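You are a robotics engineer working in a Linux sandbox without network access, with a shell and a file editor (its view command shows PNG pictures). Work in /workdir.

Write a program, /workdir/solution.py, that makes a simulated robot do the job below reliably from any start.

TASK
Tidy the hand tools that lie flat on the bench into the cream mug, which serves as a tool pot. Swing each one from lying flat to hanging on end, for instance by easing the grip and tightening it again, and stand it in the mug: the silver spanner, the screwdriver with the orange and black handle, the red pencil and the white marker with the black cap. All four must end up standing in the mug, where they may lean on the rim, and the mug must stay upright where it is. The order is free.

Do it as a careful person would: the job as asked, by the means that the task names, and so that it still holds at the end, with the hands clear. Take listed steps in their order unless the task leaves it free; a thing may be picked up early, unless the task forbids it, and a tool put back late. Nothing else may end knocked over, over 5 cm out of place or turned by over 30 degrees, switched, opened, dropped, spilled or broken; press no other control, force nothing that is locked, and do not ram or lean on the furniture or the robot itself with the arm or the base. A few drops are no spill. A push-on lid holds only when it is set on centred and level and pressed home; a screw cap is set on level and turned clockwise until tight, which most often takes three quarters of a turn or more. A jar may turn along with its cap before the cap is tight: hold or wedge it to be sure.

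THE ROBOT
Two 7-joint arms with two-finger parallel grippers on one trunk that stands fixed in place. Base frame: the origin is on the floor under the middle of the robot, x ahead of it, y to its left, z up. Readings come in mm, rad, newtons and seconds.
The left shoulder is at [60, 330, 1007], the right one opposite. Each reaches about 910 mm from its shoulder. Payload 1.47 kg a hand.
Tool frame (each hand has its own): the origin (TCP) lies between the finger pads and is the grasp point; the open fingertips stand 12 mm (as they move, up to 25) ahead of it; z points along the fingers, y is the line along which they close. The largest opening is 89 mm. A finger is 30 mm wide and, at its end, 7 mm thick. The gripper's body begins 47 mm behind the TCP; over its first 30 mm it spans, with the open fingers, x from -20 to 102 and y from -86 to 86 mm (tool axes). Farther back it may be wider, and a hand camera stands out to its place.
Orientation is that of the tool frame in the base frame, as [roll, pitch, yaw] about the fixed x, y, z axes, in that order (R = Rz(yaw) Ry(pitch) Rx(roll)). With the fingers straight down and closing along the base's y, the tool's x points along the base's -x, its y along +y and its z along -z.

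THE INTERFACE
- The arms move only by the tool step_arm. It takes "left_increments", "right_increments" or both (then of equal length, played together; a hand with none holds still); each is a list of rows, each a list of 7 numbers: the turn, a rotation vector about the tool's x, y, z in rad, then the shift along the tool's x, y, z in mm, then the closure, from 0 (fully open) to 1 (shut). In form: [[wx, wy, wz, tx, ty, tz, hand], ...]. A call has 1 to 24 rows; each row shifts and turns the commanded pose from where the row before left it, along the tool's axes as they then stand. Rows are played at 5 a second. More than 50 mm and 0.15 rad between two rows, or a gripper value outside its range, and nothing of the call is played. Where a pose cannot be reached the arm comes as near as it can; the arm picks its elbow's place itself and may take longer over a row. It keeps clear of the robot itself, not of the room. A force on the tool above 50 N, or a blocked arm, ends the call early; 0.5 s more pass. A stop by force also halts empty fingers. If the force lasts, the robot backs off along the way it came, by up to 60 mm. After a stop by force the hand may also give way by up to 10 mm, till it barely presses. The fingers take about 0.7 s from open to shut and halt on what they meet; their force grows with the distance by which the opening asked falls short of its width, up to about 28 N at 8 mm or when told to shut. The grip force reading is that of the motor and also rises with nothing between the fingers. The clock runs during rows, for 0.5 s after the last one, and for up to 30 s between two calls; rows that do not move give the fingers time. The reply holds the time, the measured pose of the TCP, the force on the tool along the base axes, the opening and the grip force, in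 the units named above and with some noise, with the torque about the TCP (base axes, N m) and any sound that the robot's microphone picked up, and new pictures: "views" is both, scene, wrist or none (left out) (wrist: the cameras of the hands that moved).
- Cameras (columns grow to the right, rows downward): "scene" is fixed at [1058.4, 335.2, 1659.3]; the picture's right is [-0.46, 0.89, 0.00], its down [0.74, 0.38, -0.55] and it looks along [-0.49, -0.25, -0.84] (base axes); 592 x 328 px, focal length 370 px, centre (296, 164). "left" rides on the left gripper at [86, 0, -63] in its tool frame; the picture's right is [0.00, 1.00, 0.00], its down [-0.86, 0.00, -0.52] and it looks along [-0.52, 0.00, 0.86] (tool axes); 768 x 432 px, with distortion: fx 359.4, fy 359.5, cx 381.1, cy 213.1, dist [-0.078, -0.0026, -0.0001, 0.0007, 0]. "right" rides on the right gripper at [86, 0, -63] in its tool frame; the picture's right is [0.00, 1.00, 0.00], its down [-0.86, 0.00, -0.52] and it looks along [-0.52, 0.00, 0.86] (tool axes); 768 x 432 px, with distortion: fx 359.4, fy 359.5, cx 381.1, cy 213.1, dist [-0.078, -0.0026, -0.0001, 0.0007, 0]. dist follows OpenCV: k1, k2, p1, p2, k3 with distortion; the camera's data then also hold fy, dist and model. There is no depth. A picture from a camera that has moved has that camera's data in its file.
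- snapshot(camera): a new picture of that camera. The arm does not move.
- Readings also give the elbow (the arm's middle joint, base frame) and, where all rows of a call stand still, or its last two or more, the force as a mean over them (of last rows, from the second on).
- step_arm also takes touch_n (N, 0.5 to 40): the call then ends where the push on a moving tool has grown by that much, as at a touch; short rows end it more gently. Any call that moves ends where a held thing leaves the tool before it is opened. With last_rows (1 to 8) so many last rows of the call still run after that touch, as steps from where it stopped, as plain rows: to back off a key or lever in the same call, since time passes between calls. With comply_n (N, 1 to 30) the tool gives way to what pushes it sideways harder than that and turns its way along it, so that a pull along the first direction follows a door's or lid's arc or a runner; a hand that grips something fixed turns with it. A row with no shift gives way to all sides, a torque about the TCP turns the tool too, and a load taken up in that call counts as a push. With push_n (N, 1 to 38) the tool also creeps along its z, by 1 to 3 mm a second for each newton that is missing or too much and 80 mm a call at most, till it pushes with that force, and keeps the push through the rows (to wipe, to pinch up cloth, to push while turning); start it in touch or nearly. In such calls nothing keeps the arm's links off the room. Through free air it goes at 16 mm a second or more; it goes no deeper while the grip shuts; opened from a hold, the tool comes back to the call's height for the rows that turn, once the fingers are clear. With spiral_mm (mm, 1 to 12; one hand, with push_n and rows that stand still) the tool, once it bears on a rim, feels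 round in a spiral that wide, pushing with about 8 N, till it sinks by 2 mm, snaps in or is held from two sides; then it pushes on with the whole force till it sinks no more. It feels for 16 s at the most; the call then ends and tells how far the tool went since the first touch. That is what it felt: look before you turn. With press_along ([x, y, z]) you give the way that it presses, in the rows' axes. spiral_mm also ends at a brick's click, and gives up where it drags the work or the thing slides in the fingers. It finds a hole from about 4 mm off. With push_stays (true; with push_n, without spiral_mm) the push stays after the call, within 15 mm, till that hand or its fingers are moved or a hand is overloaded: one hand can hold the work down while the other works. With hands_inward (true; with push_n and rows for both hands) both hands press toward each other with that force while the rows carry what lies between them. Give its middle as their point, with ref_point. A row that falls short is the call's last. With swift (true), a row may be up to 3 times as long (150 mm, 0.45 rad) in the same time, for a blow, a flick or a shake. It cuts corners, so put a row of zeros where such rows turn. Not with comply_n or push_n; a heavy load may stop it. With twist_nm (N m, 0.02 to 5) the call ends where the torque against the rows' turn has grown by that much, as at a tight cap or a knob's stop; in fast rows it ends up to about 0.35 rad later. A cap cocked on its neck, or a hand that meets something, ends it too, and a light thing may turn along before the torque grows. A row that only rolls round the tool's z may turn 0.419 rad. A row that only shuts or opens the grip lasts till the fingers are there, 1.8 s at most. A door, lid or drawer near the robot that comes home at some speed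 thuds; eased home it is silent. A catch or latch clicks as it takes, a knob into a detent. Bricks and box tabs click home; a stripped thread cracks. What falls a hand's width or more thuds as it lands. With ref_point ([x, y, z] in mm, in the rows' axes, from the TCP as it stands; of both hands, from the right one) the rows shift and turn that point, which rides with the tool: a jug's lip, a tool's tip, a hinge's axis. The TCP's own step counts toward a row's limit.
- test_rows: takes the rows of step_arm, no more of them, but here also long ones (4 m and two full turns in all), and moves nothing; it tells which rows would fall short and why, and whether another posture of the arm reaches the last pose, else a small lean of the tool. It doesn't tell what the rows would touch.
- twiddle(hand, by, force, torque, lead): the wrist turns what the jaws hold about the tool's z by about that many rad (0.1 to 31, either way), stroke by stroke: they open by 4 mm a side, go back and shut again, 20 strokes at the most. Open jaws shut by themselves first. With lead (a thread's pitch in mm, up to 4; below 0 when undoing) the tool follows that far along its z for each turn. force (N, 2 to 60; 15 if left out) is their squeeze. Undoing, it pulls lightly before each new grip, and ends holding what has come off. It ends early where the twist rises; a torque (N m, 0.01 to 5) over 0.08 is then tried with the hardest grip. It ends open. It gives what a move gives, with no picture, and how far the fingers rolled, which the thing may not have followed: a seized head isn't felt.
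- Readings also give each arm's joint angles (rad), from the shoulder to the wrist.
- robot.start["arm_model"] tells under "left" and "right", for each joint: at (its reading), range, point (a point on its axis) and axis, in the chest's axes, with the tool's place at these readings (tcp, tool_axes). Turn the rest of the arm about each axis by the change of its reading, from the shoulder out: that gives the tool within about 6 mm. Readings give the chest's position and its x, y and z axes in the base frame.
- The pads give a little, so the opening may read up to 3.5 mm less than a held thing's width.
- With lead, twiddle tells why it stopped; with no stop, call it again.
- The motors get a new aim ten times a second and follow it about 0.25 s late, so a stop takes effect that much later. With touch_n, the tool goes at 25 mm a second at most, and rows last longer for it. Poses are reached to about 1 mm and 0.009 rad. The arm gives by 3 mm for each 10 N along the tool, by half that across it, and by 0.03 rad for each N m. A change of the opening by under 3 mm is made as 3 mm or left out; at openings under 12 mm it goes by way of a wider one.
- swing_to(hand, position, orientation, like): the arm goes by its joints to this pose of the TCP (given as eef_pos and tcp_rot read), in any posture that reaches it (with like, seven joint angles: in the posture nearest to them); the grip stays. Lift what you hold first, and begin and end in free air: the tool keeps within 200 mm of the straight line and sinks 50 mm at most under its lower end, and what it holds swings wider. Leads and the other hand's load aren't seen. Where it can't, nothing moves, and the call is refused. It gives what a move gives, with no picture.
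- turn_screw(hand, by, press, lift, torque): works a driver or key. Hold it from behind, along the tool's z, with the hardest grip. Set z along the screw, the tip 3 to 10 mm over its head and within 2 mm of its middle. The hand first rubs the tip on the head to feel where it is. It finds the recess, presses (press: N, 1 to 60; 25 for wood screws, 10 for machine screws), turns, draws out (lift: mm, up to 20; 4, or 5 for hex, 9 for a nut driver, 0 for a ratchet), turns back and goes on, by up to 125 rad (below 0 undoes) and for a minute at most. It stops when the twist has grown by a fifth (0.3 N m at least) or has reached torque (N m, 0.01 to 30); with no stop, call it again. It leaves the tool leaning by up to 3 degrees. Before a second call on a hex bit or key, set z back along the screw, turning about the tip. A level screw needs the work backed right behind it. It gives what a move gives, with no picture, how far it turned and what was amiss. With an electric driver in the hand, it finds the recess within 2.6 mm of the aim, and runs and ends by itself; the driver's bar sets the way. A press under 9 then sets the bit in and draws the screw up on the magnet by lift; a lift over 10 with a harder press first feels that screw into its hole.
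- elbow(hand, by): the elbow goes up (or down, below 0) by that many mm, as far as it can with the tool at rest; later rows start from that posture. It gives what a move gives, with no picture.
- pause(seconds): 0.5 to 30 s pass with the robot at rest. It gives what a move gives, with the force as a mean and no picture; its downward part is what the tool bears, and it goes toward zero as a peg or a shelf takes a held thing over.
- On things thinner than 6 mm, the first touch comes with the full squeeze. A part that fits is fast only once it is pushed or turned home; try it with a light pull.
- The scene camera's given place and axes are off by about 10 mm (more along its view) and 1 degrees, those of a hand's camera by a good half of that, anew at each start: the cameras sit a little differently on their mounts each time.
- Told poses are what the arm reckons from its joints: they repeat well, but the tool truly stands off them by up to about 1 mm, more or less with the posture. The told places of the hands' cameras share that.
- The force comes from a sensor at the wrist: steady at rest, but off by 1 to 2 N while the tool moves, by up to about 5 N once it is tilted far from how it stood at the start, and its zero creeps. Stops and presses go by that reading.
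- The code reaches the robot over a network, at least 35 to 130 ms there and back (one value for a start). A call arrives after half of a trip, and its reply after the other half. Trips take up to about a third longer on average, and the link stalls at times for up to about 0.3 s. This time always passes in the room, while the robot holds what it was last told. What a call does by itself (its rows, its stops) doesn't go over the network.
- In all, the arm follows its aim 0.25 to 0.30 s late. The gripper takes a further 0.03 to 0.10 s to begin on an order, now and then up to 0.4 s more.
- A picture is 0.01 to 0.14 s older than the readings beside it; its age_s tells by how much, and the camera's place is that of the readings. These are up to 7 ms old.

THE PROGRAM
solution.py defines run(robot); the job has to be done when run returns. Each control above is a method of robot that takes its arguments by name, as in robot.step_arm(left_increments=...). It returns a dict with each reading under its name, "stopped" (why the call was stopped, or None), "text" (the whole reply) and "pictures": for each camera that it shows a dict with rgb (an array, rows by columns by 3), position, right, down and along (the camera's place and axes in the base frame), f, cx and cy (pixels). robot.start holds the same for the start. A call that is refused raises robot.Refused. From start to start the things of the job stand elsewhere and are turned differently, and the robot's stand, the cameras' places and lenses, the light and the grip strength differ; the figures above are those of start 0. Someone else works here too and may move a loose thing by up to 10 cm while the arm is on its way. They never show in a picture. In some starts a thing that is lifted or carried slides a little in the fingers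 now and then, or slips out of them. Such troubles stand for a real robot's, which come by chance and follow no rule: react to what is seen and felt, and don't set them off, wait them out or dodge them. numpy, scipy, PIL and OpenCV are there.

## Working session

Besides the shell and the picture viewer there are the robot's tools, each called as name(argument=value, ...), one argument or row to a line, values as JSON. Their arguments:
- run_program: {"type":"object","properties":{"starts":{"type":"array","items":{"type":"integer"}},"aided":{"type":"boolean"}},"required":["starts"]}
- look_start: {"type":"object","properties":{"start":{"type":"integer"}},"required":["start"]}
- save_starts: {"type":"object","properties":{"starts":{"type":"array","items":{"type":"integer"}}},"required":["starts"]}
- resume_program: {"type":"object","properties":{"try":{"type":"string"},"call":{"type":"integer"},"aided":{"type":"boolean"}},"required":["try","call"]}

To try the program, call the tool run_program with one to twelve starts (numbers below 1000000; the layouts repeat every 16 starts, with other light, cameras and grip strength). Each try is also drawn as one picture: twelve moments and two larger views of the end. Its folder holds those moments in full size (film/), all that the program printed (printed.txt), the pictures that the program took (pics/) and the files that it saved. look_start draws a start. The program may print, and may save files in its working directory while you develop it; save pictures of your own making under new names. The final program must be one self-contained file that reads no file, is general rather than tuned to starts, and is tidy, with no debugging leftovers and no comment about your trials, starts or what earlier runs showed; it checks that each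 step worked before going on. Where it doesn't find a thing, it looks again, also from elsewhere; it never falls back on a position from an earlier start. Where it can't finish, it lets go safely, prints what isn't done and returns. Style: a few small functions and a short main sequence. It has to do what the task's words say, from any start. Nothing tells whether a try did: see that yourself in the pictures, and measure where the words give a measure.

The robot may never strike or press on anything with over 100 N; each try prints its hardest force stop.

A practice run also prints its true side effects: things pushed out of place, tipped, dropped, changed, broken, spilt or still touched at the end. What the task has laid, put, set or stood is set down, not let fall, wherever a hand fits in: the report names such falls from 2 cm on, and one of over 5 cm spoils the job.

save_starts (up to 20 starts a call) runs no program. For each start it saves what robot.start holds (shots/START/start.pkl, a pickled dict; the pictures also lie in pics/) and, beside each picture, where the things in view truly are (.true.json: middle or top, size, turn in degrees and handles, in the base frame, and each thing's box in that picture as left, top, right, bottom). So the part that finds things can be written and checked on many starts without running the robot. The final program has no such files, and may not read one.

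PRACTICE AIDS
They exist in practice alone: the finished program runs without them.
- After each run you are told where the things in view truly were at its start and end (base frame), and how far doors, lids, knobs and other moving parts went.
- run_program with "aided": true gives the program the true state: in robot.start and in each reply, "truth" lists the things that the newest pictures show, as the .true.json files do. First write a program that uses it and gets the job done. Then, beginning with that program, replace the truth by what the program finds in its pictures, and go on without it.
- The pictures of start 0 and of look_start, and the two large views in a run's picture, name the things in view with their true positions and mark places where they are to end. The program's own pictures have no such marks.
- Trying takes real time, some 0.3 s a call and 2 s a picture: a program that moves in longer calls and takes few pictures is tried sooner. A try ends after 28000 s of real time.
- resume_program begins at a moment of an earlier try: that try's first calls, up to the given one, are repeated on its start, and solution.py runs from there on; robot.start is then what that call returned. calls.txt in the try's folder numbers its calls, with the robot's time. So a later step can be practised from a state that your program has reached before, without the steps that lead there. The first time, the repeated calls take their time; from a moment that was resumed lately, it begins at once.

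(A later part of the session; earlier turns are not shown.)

View /workdir/tmp/a.png

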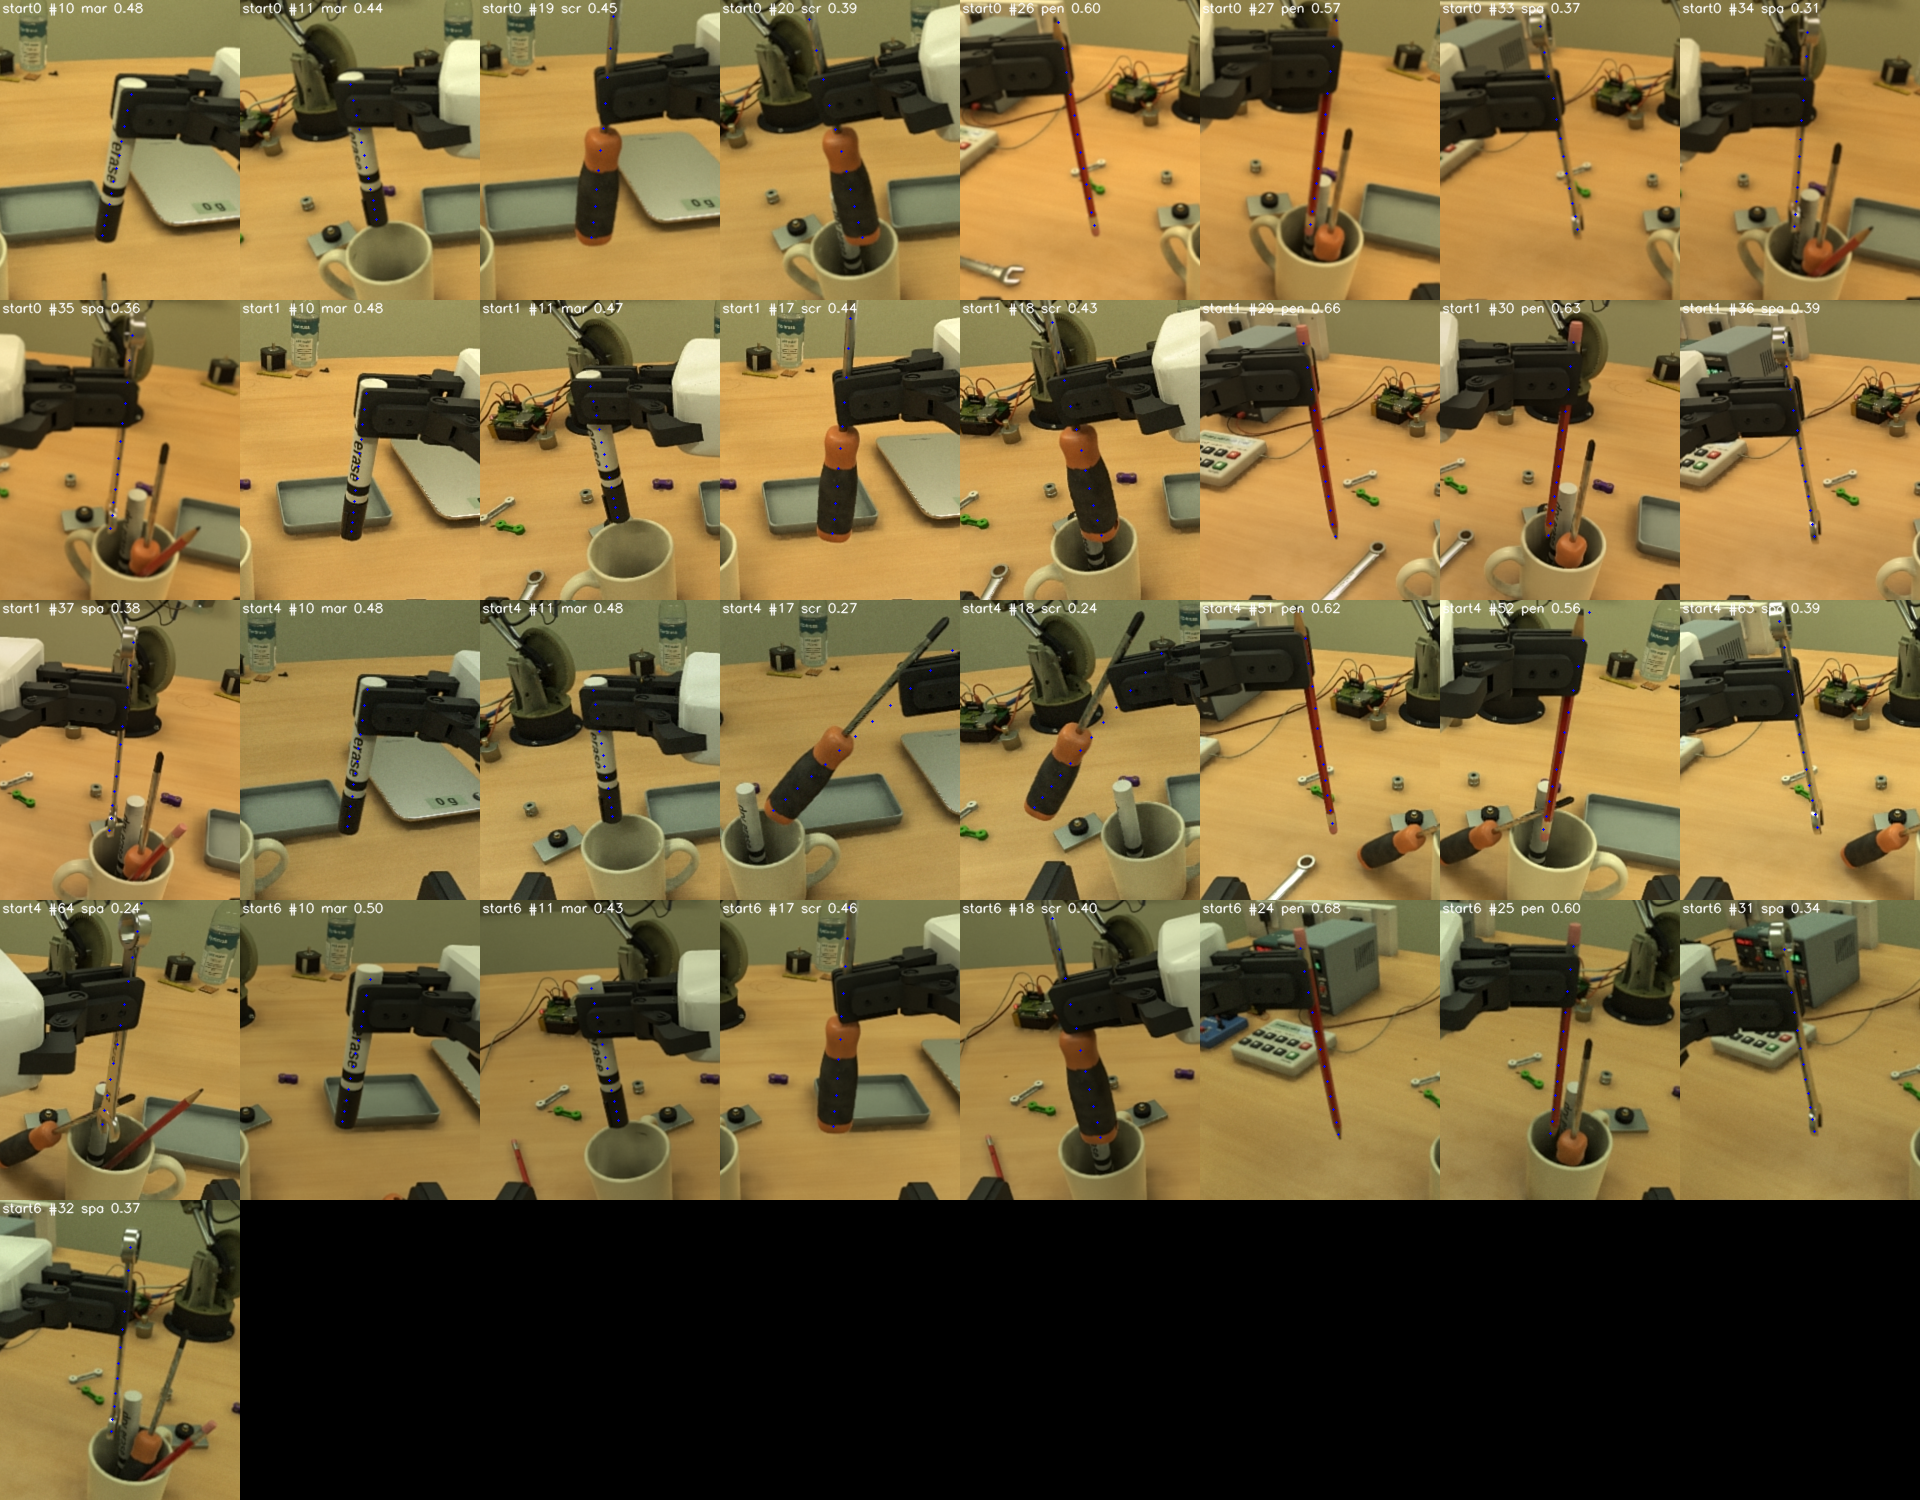

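```bash
cd /workdir; ls; ls dev runs; cat -n dev/core.py | sed -n 1,380p
```

```text
dev
pics
runs
shots
solution.py
start0
tmp
dev:
base.py
calib.py
cam.py
core.py
e1.py
e2.py
e3.py
e4.py
e5.py
outl.py
pr.sh
rec.py
sheet.py
stats.py
t1.py
v1.py
v2.py
v3.py
v4.py
v5.py
v6.py
vis.py
wrap.py

runs:
002_start0
003_start0
004_start0
005_start1
005_start12
005_start2
005_start3
005_start5
005_start7
006_start12
006_start14
006_start3
006_start8
007_start0
007_start1
007_start4
007_start6
     1	"""Stands the marker, the screwdriver, the pencil and the spanner in the mug.
     2	
     3	Each tool is pinched near one end, swung from lying flat to hanging by pitching the wrist, and lowered into
     4	a free part of the mug until its foot touches the bottom. The idle hand's camera watches the hanging tool
     5	and the mug. Lengths are in mm and angles in rad, in the base frame.
     6	"""
     7	from dataclasses import dataclass, field
     8	from itertools import combinations, product
     9	
    10	import cv2
    11	import numpy as np
    12	from scipy.optimize import least_squares
    13	from scipy.spatial.transform import Rotation
    14	
    15	UP = np.array([0., 0., 1.])
    16	RANDOM = np.random.default_rng(0)
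    17	
    18	BENCH = 750.                 # nominal height of the bench top; every descent is guarded by touch
    19	TRAVEL = BENCH + 260         # from here up a hand clears all that stands in the mug
    20	MUG_HEIGHT, MUG_FLOOR, MUG_INSIDE, MUG_OUTSIDE = 95, 7, 35, 39
    21	FINGERTIP = 25               # how far the nearly shut fingers stand ahead of the TCP
    22	CAMERA, SIGHT = np.array([86., 0., -63.]), np.array([-.517, 0., .856])
    23	
    24	# Boxes in (brightness, red over green, green over blue): logarithms, relative to the wood of the bench.
    25	PAINTS = {name: np.float32(box) for name, box in {
    26	    'steel': [(-1.0, -.40, -.70), (.9, -.13, -.17)],
    27	    'mirror': [(-1.3, -.40, -.70), (.9, .08, .15)],
    28	    'white': [(-.45, -.40, -.70), (.9, -.14, -.22)],
    29	    'cream': [(-.15, -.30, -.45), (.5, -.14, -.15)],
    30	    'black': [(-3., -.35, -.55), (-.7, .03, .03)],
    31	    'orange': [(-.9, .14, -.10), (.1, .42, .30)],
    32	    'red': [(-1.6, .30, -.55), (.2, 1.4, .40)],
    33	    'pink': [(-.8, .05, -.50), (.3, .40, -.15)]}.items()}
    34	
    35	
    36	class Setback(Exception):
    37	    """A step did not work out."""
    38	
    39	
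    40	# ---------------------------------------------------------------- geometry
    41	
    42	def norm(v):
    43	    return np.linalg.norm(v, axis=-1)
    44	
    45	
    46	def unit(v):
    47	    return v / norm(v)[..., None]
    48	
    49	
    50	def wrap(angle):
    51	    return (angle + np.pi) % (2 * np.pi) - np.pi
    52	
    53	
    54	def heading(angle):
    55	    return np.stack([np.cos(angle), np.sin(angle), np.zeros_like(angle)], -1)
    56	
    57	
    58	def bearing(v):
    59	    return np.arctan2(v[..., 1], v[..., 0])
    60	
    61	
    62	def at_height(points, z):
    63	    return np.concatenate([points[..., :2], np.full_like(points[..., :1], z, float)], -1)
    64	
    65	
    66	def attitude(yaw, tilt):
    67	    """Axes of a hand whose camera side faces `yaw`; the fingers point down at tilt 0 and level at pi / 2."""
    68	    x = heading(yaw) * np.cos(tilt) + UP * np.sin(tilt)
    69	    z = heading(yaw) * np.sin(tilt) - UP * np.cos(tilt)
    70	    return np.column_stack([x, np.cross(z, x), z])
    71	
    72	
    73	def climb(score, seeds, step, finest):
    74	    """Random search from the best seeds. The steps, and the slack of the probes, shrink as it goes."""
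    75	    for shrink in np.geomspace(1, .08, 9):
    76	        slack = finest + step[0] * shrink / 2
    77	        values = np.concatenate([score(seeds[i:i + 2000], slack) for i in range(0, len(seeds), 2000)])
    78	        best = seeds[np.argsort(-values)[:int(20 + 130 * shrink ** 2)]]
    79	        seeds = np.repeat(best, 12, 0) + RANDOM.normal(size=(12 * len(best), len(step))) * step * shrink
    80	        seeds[::12] = best
    81	    return best[0], values.max()
    82	
    83	
    84	# ---------------------------------------------------------------- pictures
    85	
    86	def likeness(colour, box):
    87	    """1 inside a paint's box, fading to 0 around it."""
    88	    inside = np.minimum(colour - box[..., 0, :], box[..., 1, :] - colour) / np.float32([.25, .08, .1])
    89	    return np.clip(1 + inside.min(-1), 0, 1)
    90	
    91	
    92	def contrast(a, b):
    93	    return np.tanh(norm((a - b) * np.float32([1.5, 3, 3])))
    94	
    95	
    96	def agreement(probes):
    97	    """Mean of the probes of several views, for each pose. Probes out of sight are nan and count little."""
    98	    values = np.concatenate(probes, 1)
    99	    return np.nansum(values, 1) / (.75 * np.isfinite(values).sum(1) + .25 * values.shape[1])
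   100	
   101	
   102	class View:
   103	    """A hand camera's picture. `fix` is the shift and turn by which the camera sits off its told place."""
   104	
   105	    def __init__(self, picture, fix):
   106	        self.picture = picture
   107	        self.lens = np.array([[picture['f'], 0, picture['cx']], [0, picture['fy'], picture['cy']], [0, 0, 1]])
   108	        self.bend = np.array(picture['dist'], float)
   109	        self.mount(fix)
   110	        rgb = cv2.GaussianBlur(picture['rgb'].astype('float32'), (0, 0), .6)
   111	        warmth = rgb[..., 0] - rgb[..., 2]
   112	        wood = np.median(rgb[warmth >= np.percentile(warmth, 75)], 0)
   113	        r, g, b = cv2.split(np.log((rgb / wood + .06) / 1.06).astype('float32'))
   114	        self.colour = np.dstack([(r + g + b) / 3, r - g, g - b])
   115	        self.colour[280:, :265] = self.colour[280:, 497:] = np.nan      # the hand's own fingers
   116	
   117	    def mount(self, fix):
   118	        told = np.column_stack([self.picture[axis] for axis in ('right', 'down', 'along')])
   119	        self.eye = self.picture['position'] + told @ fix[:3]
   120	        self.axes = told @ Rotation.from_rotvec(fix[3:]).as_matrix()
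   121	
   122	    def project(self, points):
   123	        x, y, z = np.moveaxis((points - self.eye) @ self.axes, -1, 0)
   124	        x, y = x / np.maximum(z, 1), y / np.maximum(z, 1)
   125	        k1, k2, p1, p2, k3 = self.bend
   126	        r2 = np.minimum(x * x + y * y, 3)
   127	        gain = 1 + r2 * (k1 + r2 * (k2 + r2 * k3)) + 2 * (p1 * y + p2 * x)
   128	        bent = np.stack([x * gain + p2 * r2, y * gain + p1 * r2], -1)
   129	        return (bent * self.lens.diagonal()[:2] + self.lens[:2, 2]).astype('float32')
   130	
   131	    def rays(self, pixels):
   132	        flat = cv2.undistortPoints(np.array(pixels, float).reshape(-1, 1, 2), self.lens, self.bend)[:, 0]
   133	        return unit(at_height(flat, 1) @ self.axes.T)
   134	
   135	    def at(self, points):
   136	        """The colours seen at a table of points."""
   137	        return cv2.remap(self.colour, self.project(points), None, cv2.INTER_LINEAR, borderValue=(np.nan,) * 3)
   138	
   139	    def blank(self, balls):
   140	        """Takes these balls (x, y, z, radius) out of the picture."""
   141	        for pixel, ball in zip(self.project(balls[:, :3]), balls):
   142	            size = (ball[3] + 5) * self.lens[0, 0] / norm(ball[:3] - self.eye)
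   143	            cv2.circle(self.colour, (int(pixel[0]), int(pixel[1])), int(size), (np.nan,) * 3, -1)
   144	
   145	    def streaks(self, paints, z, count):
   146	        """Random points on long patches of these paints and the patches' headings, taken to lie at height z."""
   147	        paint = np.nan_to_num(np.max([likeness(self.colour, PAINTS[name]) for name in paints], 0))
   148	        gy, gx = np.gradient(cv2.GaussianBlur(paint, (0, 0), 1.5))
   149	        cos, sin = (cv2.GaussianBlur(m, (0, 0), 7).ravel() for m in (gx * gx - gy * gy, 2 * gx * gy))
   150	        weight = (paint.ravel() * np.hypot(cos, sin)).astype(float) + 1e-12
   151	        picks = RANDOM.choice(paint.size, count, p=weight / weight.sum())
   152	        pixels = np.column_stack([picks % paint.shape[1], picks // paint.shape[1]])
   153	        along = heading(np.arctan2(sin[picks], cos[picks]) / 2 + np.pi / 2)[:, :2]
   154	        rays = self.rays(np.vstack([pixels, pixels + 3 * along]))
   155	        points = self.eye + rays * (z - self.eye[2]) / np.minimum(rays[:, 2:], -.05)
   156	        return points[:count], bearing(points[count:] - points[:count])
   157	
   158	
   159	def common_points(first, second, patch=12, reach=48):
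   160	    """Pixels in two views that show the same spots, matched on maps of the bench top."""
   161	    grid = at_height(np.dstack(np.meshgrid(np.arange(250, 1100), np.arange(-600, 700))), BENCH)
   162	    maps = [view.at(grid)[..., 0] for view in (first, second)]
   163	    shared = cv2.erode(np.isfinite(maps[0] + maps[1]).astype('uint8'), np.ones((2 * patch + 3,) * 2, 'uint8'))
   164	    shared[:reach] = shared[-reach - 1:] = shared[:, :reach] = shared[:, -reach - 1:] = 0
   165	    one, two = (cv2.GaussianBlur(np.nan_to_num(m), (0, 0), 1) for m in maps)
   166	    corners = cv2.goodFeaturesToTrack(one, 120, .01, 10, mask=shared, blockSize=9)
   167	    pairs = []
   168	    for u, v in [] if corners is None else corners[:, 0].astype(int):
   169	        match = cv2.matchTemplate(two[v - reach:v + reach + 1, u - reach:u + reach + 1],
   170	                                  one[v - patch:v + patch + 1, u - patch:u + patch + 1], cv2.TM_CCOEFF_NORMED)
   171	        _, best, _, (i, j) = cv2.minMaxLoc(match)
   172	        if best > .85 and 0 < min(i, j) and max(i, j) < len(match) - 1:
   173	            fine = [(a - c) / (2 * (a - 2 * b + c) - 1e-9) for a, b, c in (match[j, i - 1:i + 2], match[j - 1:j + 2, i])]
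   174	            shift = at_height(np.array([i, j]) + fine + patch - reach, 0)
   175	            pairs.append([first.project(grid[v, u]), second.project(grid[v, u] + shift)])
   176	    return np.array(pairs)
   177	
   178	
   179	def calibrate(views):
   180	    """The fix of one camera under which its rays to the same spots meet, close above the bench."""
   181	    matches = [(a, b, common_points(a, b)) for a, b in combinations(views, 2)]
   182	    spread = np.array([6, 6, 15, .012, .012, .012])
   183	
   184	    def misfit(x):
   185	        for view in views:
   186	            view.mount(x[:6] * spread)
   187	        errors = [x * .7]
   188	        for a, b, pixels in (match for match in matches if len(match[2])):
   189	            ray, other, base = a.rays(pixels[:, 0]), b.rays(pixels[:, 1]), b.eye - a.eye
   190	            across = np.cross(ray, other)
   191	            height = a.eye[2] + ray[:, 2] * (np.cross(base, other) * across).sum(1) / norm(across) ** 2
   192	            errors += [unit(across) @ base / .5, (height - BENCH - 7 - 14 * x[6]) * norm(across) / 12]
   193	        return np.concatenate(errors)
   194	
   195	    x = np.zeros(7)
   196	    for tolerance in (6, 1):
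   197	        x = least_squares(misfit, x, loss='cauchy', f_scale=tolerance).x
   198	    misfit(x)
   199	    return x[:6] * spread
   200	
   201	
   202	# ---------------------------------------------------------------- the things
   203	
   204	class Outline:
   205	    """A rod of stretches (end, radius, paint), turned into pairs of probes across its sides and paint borders."""
   206	
   207	    def __init__(self, thickness, *parts, borders=()):
   208	        self.thickness, self.parts, self.length = thickness, parts, parts[-1][0]
   209	        self.paints = sorted({part[2] for part in parts} - {None})
   210	        probes = [(place, way, thickness / 2, False, paint) for place, way, paint in borders]
   211	        chain = [(0, 0, 'air'), *parts, (0, 0, 'air')]
   212	        for (start, _, before), (end, radius, paint), (_, _, after) in zip(chain, chain[1:], chain[2:]):
   213	            if paint:
   214	                count = max(1, round((end - start) / 12))
   215	                probes += [(start + (end - start) * (i + .5) / count, 0, radius, False, paint) for i in range(count)]
   216	                probes += [(place, way, min(radius, thickness / 2), other == 'air', paint)
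   217	                           for place, way, other in ((start, -1, before), (end, 1, after)) if other != paint]
   218	        self.place, self.way, self.radius, self.is_end = np.repeat([p[:4] for p in probes], 2, 0).T[..., None]
   219	        self.box = np.repeat([PAINTS[p[4]] for p in probes], 2, 0)
   220	        self.side = np.resize([-1, 1], self.place.shape)
   221	
   222	    def radius_at(self, place):
   223	        ends, radii, _ = zip(*self.parts)
   224	        return np.array(radii)[np.searchsorted(ends[:-1], place)]
   225	
   226	    def probes(self, eye, start, axis, slack):
   227	        """For each pose (start, axis): the points just inside and just outside the edges, as the eye sees them."""
   228	        axis = axis[:, None]
   229	        side = unit(np.cross(axis, eye - start[:, None]))
   230	        middle = start[:, None] + axis * self.place
   231	        slant = (unit(eye - middle) * axis).sum(-1, keepdims=True)
   232	        bulge = np.where(self.is_end * self.way * slant > 0, -.6, .8) * self.radius * abs(self.way)
   233	        middle = middle + np.cross(side, axis) * bulge
   234	        along = axis * self.way * slack / np.sqrt(1.02 - slant ** 2)
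   235	        inner, outer = (np.where(self.way, .3 * self.radius, np.maximum(self.radius + d, 0)) for d in (-slack, slack))
   236	        return middle - along + side * self.side * inner, middle + along + side * self.side * outer
   237	
   238	    def painted(self, view, start, axis, slack):
   239	        """How well each pair of probes finds its paint inside and something else outside."""
   240	        inner, outer = map(view.at, self.probes(view.eye, start, axis, slack))
   241	        inside = likeness(inner, self.box)
   242	        edge = inside * (contrast(inner, outer) + np.maximum(inside - likeness(outer, self.box), 0)) / 2
   243	        return np.minimum(edge[:, ::2], edge[:, 1::2])
   244	
   245	    def appeared(self, before, view, start, axis, slack):
   246	        """How well each pair of probes finds a change since `before` inside and none outside."""
   247	        inner, outer = (contrast(before.at(p), view.at(p)) for p in self.probes(view.eye, start, axis, slack))
   248	        edge = np.maximum(inner - outer, 0)
   249	        return np.minimum(edge[:, ::2], edge[:, 1::2])
   250	
   251	
   252	@dataclass(frozen=True)
   253	class Grip:
   254	    reach: float             # from the tool's foot to the fingers
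   255	    flipped: bool = False    # the outline's far end is the foot
   256	    pivot: float = 0.        # turn of the tool against the hand's x, about the closing line
   257	    depth: float = 0.        # of the tool's axis ahead of the TCP
   258	    cost: float = 0.
   259	
   260	    def foot(self):
   261	        """The tool's foot in the hand's axes."""
   262	        return np.array([0, 0, self.depth]) - self.reach * np.array([np.cos(self.pivot), 0, np.sin(self.pivot)])
   263	
   264	
   265	@dataclass(frozen=True, eq=False)
   266	class Tool:
   267	    name: str
   268	    outline: Outline
   269	    grips: tuple
   270	    slot: tuple              # where its foot had best stand, from the mug's middle
   271	    lean: tuple              # how far it is then leant over at the height of the rim
   272	    upright: Outline = None  # its looks on end, where bare steel mirrors the bench
   273	
   274	    def ends(self, foot, up, flipped):
   275	        """Start and axis of the outline, from foot and axis of the tool; also the other way round."""
   276	        return (foot + up * self.outline.length, -up) if flipped else (foot, up)
   277	
   278	    def balls(self, start, axis):
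   279	        places = np.linspace(3, self.outline.length - 3, 24)
   280	        return np.column_stack([start + axis * places[:, None], self.outline.radius_at(places)])
   281	
   282	
   283	SCREWDRIVER_HANDLE = (18, 14, 'orange'), (60, 16.5, 'black'), (81, 14, 'black'), (107, 12, 'orange')
   284	TOOLS = (
   285	    Tool('marker', Outline(18, (42, 9.3, 'black'), (50, 8.5, 'white'), (58.5, 8.5, 'black'), (136.5, 8.5, 'white')),
   286	         (Grip(123), Grip(123, True, cost=12)), slot=(21, 8), lean=(0, 0)),
   287	    Tool('screwdriver', Outline(31, *SCREWDRIVER_HANDLE, (192, 3, 'steel'), (205.5, 2.8, 'black')),
   288	         (Grip(129, pivot=-.2), Grip(145, pivot=-.2, cost=20)), slot=(-2, -13), lean=(-1, -4),
   289	         upright=Outline(31, *SCREWDRIVER_HANDLE, (192, 3, 'mirror'), (205.5, 2.8, 'black'))),
   290	    Tool('pencil', Outline(8, (15, 2, None), (153, 3.7, 'red'), (166, 3.7, 'steel'), (175, 3.5, 'pink')),
   291	         (Grip(147), Grip(147, True), Grip(125, cost=15), Grip(125, True, cost=15)), slot=(-22, 6), lean=(-7, -11)),
   292	    Tool('spanner', Outline(8, (4, 12, None), (7, 13, 'steel'), (10, 14, 'steel'), (14, 14.5, 'steel'),
   293	                            (18, 14, 'steel'), (22, 12.5, 'steel'), (45, 7.5, 'steel'), (160, 6, 'steel'),
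   294	                            (165, 9.8, 'steel'), (170, 10.2, 'steel'), (176, 7, 'steel'),
   295	                            borders=[(16, -1, 'steel'), (158.5, 1, 'steel'), (172.5, -1, 'steel')]),
   296	         (Grip(126), Grip(112, True, cost=30)), slot=(-4, 20), lean=(-2, 8), upright=Outline(8, (176, 3.5, 'mirror'))))
   297	MUG_HANDLE = Outline(12, (28, 6.5, 'cream'))
   298	
   299	
   300	def find_lying(tool, views):
   301	    """Start and axis of a tool that lies on the bench, and how well it matches."""
   302	    outline, z = tool.outline, BENCH + tool.outline.thickness / 2
   303	
   304	    def pose(x):
   305	        return at_height(x, z) - heading(x[..., 2]) * outline.length / 2, heading(x[..., 2])
   306	
   307	    def score(x, slack):
   308	        return agreement([outline.painted(view, *pose(x), slack) for view in views])
   309	
   310	    points, angles = map(np.concatenate, zip(*(v.streaks(outline.paints, z, 6000 // len(views)) for v in views)))
   311	    angles += np.pi * RANDOM.integers(2, size=len(angles))
   312	    middles = points + heading(angles) * RANDOM.uniform(-.4, .4, (len(angles), 1)) * outline.length
   313	    rough, _ = climb(score, np.column_stack([middles[:, :2], angles]), np.array([7, 7, .07]), 1.6)
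   314	    either_way = [rough + heading(rough[2]) * shift + UP * turn for shift in range(-40, 41, 2) for turn in (0, np.pi)]
   315	    best, match = climb(score, np.array(either_way), np.array([2.5, 2.5, .02]), 1.6)
   316	    return pose(best), match
   317	
   318	
   319	def find_mug(views):
   320	    """The middle of the mug's base, by its rim, and how well that matches."""
   321	    z, ring = BENCH + MUG_HEIGHT, heading(np.arange(28) * 2 * np.pi / 28)
   322	    radius = (MUG_INSIDE + MUG_OUTSIDE) / 2
   323	
   324	    def score(x, slack):
   325	        probes = []
   326	        for view in views:
   327	            inner, rim, outer = (view.at(at_height(x, z)[:, None] + ring * (radius + d)) for d in (-slack, 0, slack))
   328	            probes.append(likeness(rim, PAINTS['cream']) * (contrast(rim, inner) + contrast(rim, outer)) / 2)
   329	        return agreement(probes)
   330	
   331	    points, angles = map(np.concatenate, zip(*(v.streaks(['cream'], z, 4000 // len(views)) for v in views)))
   332	    middles = points + heading(angles + np.pi / 2) * RANDOM.choice([-radius, radius], (len(angles), 1))
   333	    best, match = climb(score, middles[:, :2], np.array([6, 6]), 3)
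   334	    return at_height(best, BENCH), match
   335	
   336	
   337	def find_handle(views, mug):
   338	    """The direction in which the mug's handle points."""
   339	    ways = heading(np.arange(90) * 2 * np.pi / 90)
   340	    starts = mug + ways * (MUG_OUTSIDE + 4) + UP * 78
   341	    return ways[np.argmax(agreement([MUG_HANDLE.painted(view, starts, ways, 4) for view in views]))]
   342	
   343	
   344	def find_held(tool, grip, arm, before, view):
   345	    """The grip as it now is, for the tool may have slid or turned in the fingers, and how well it matches."""
   346	    outline = tool.upright or tool.outline
   347	
   348	    def score(x, slack):
   349	        reach, pivot, depth = x.T[..., None]
   350	        up = np.cos(pivot) * arm.axes[:, 0] + np.sin(pivot) * arm.axes[:, 2]
   351	        pose = tool.ends(arm.place + depth * arm.axes[:, 2] - reach * up, up, grip.flipped)
   352	        return agreement([outline.appeared(before, view, *pose, slack), outline.painted(view, *pose, slack)])
   353	
   354	    seeds = [grip.reach, grip.pivot - .5, grip.depth] + RANDOM.uniform(-1, 1, (5000, 3)) * [35, 1.1, 6]
   355	    (reach, pivot, depth), match = climb(score, seeds, np.array([5, .04, 2]), 3)
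   356	    return Grip(reach, grip.flipped, pivot, depth), match
   357	
   358	
   359	def find_standing(tool, flipped, views, mug):
   360	    """Start and axis of a tool that stands in the mug, and how well it matches."""
   361	    outline, rim = tool.upright or tool.outline, BENCH + MUG_HEIGHT
   362	
   363	    def pose(x):
   364	        foot = mug + at_height(x[..., :2], MUG_FLOOR)
   365	        return tool.ends(foot, unit(mug + at_height(x[..., 2:], MUG_HEIGHT) - foot), flipped)
   366	
   367	    def score(x, slack):
   368	        start, axis = pose(x)
   369	        points, probes = start[:, None] + axis[:, None] * outline.place[::2], []
   370	        for view in views:
   371	            crossing = points + (view.eye - points) * (rim - points[..., 2:]) / (view.eye[2] - points[..., 2:])
   372	            walled = (points[..., 2] < rim) & (norm((crossing - mug)[..., :2]) > MUG_INSIDE - 3)
   373	            hidden = walled | (points[..., 2] < rim - 35)
   374	            probes.append(np.where(hidden, np.nan, outline.painted(view, start, axis, slack)))
   375	        return agreement(probes) * (norm(x.reshape(-1, 2, 2)).max(1) < MUG_INSIDE + 5 - outline.thickness / 2)
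   376	
   377	    seeds = RANDOM.uniform(-MUG_INSIDE, MUG_INSIDE, (12000, 2, 2))
   378	    best, match = climb(score, seeds[norm(seeds).max(1) < MUG_INSIDE].reshape(-1, 4), np.array([5, 5, 3, 3]), 3.5)
   379	    return pose(best), match
   380	
```

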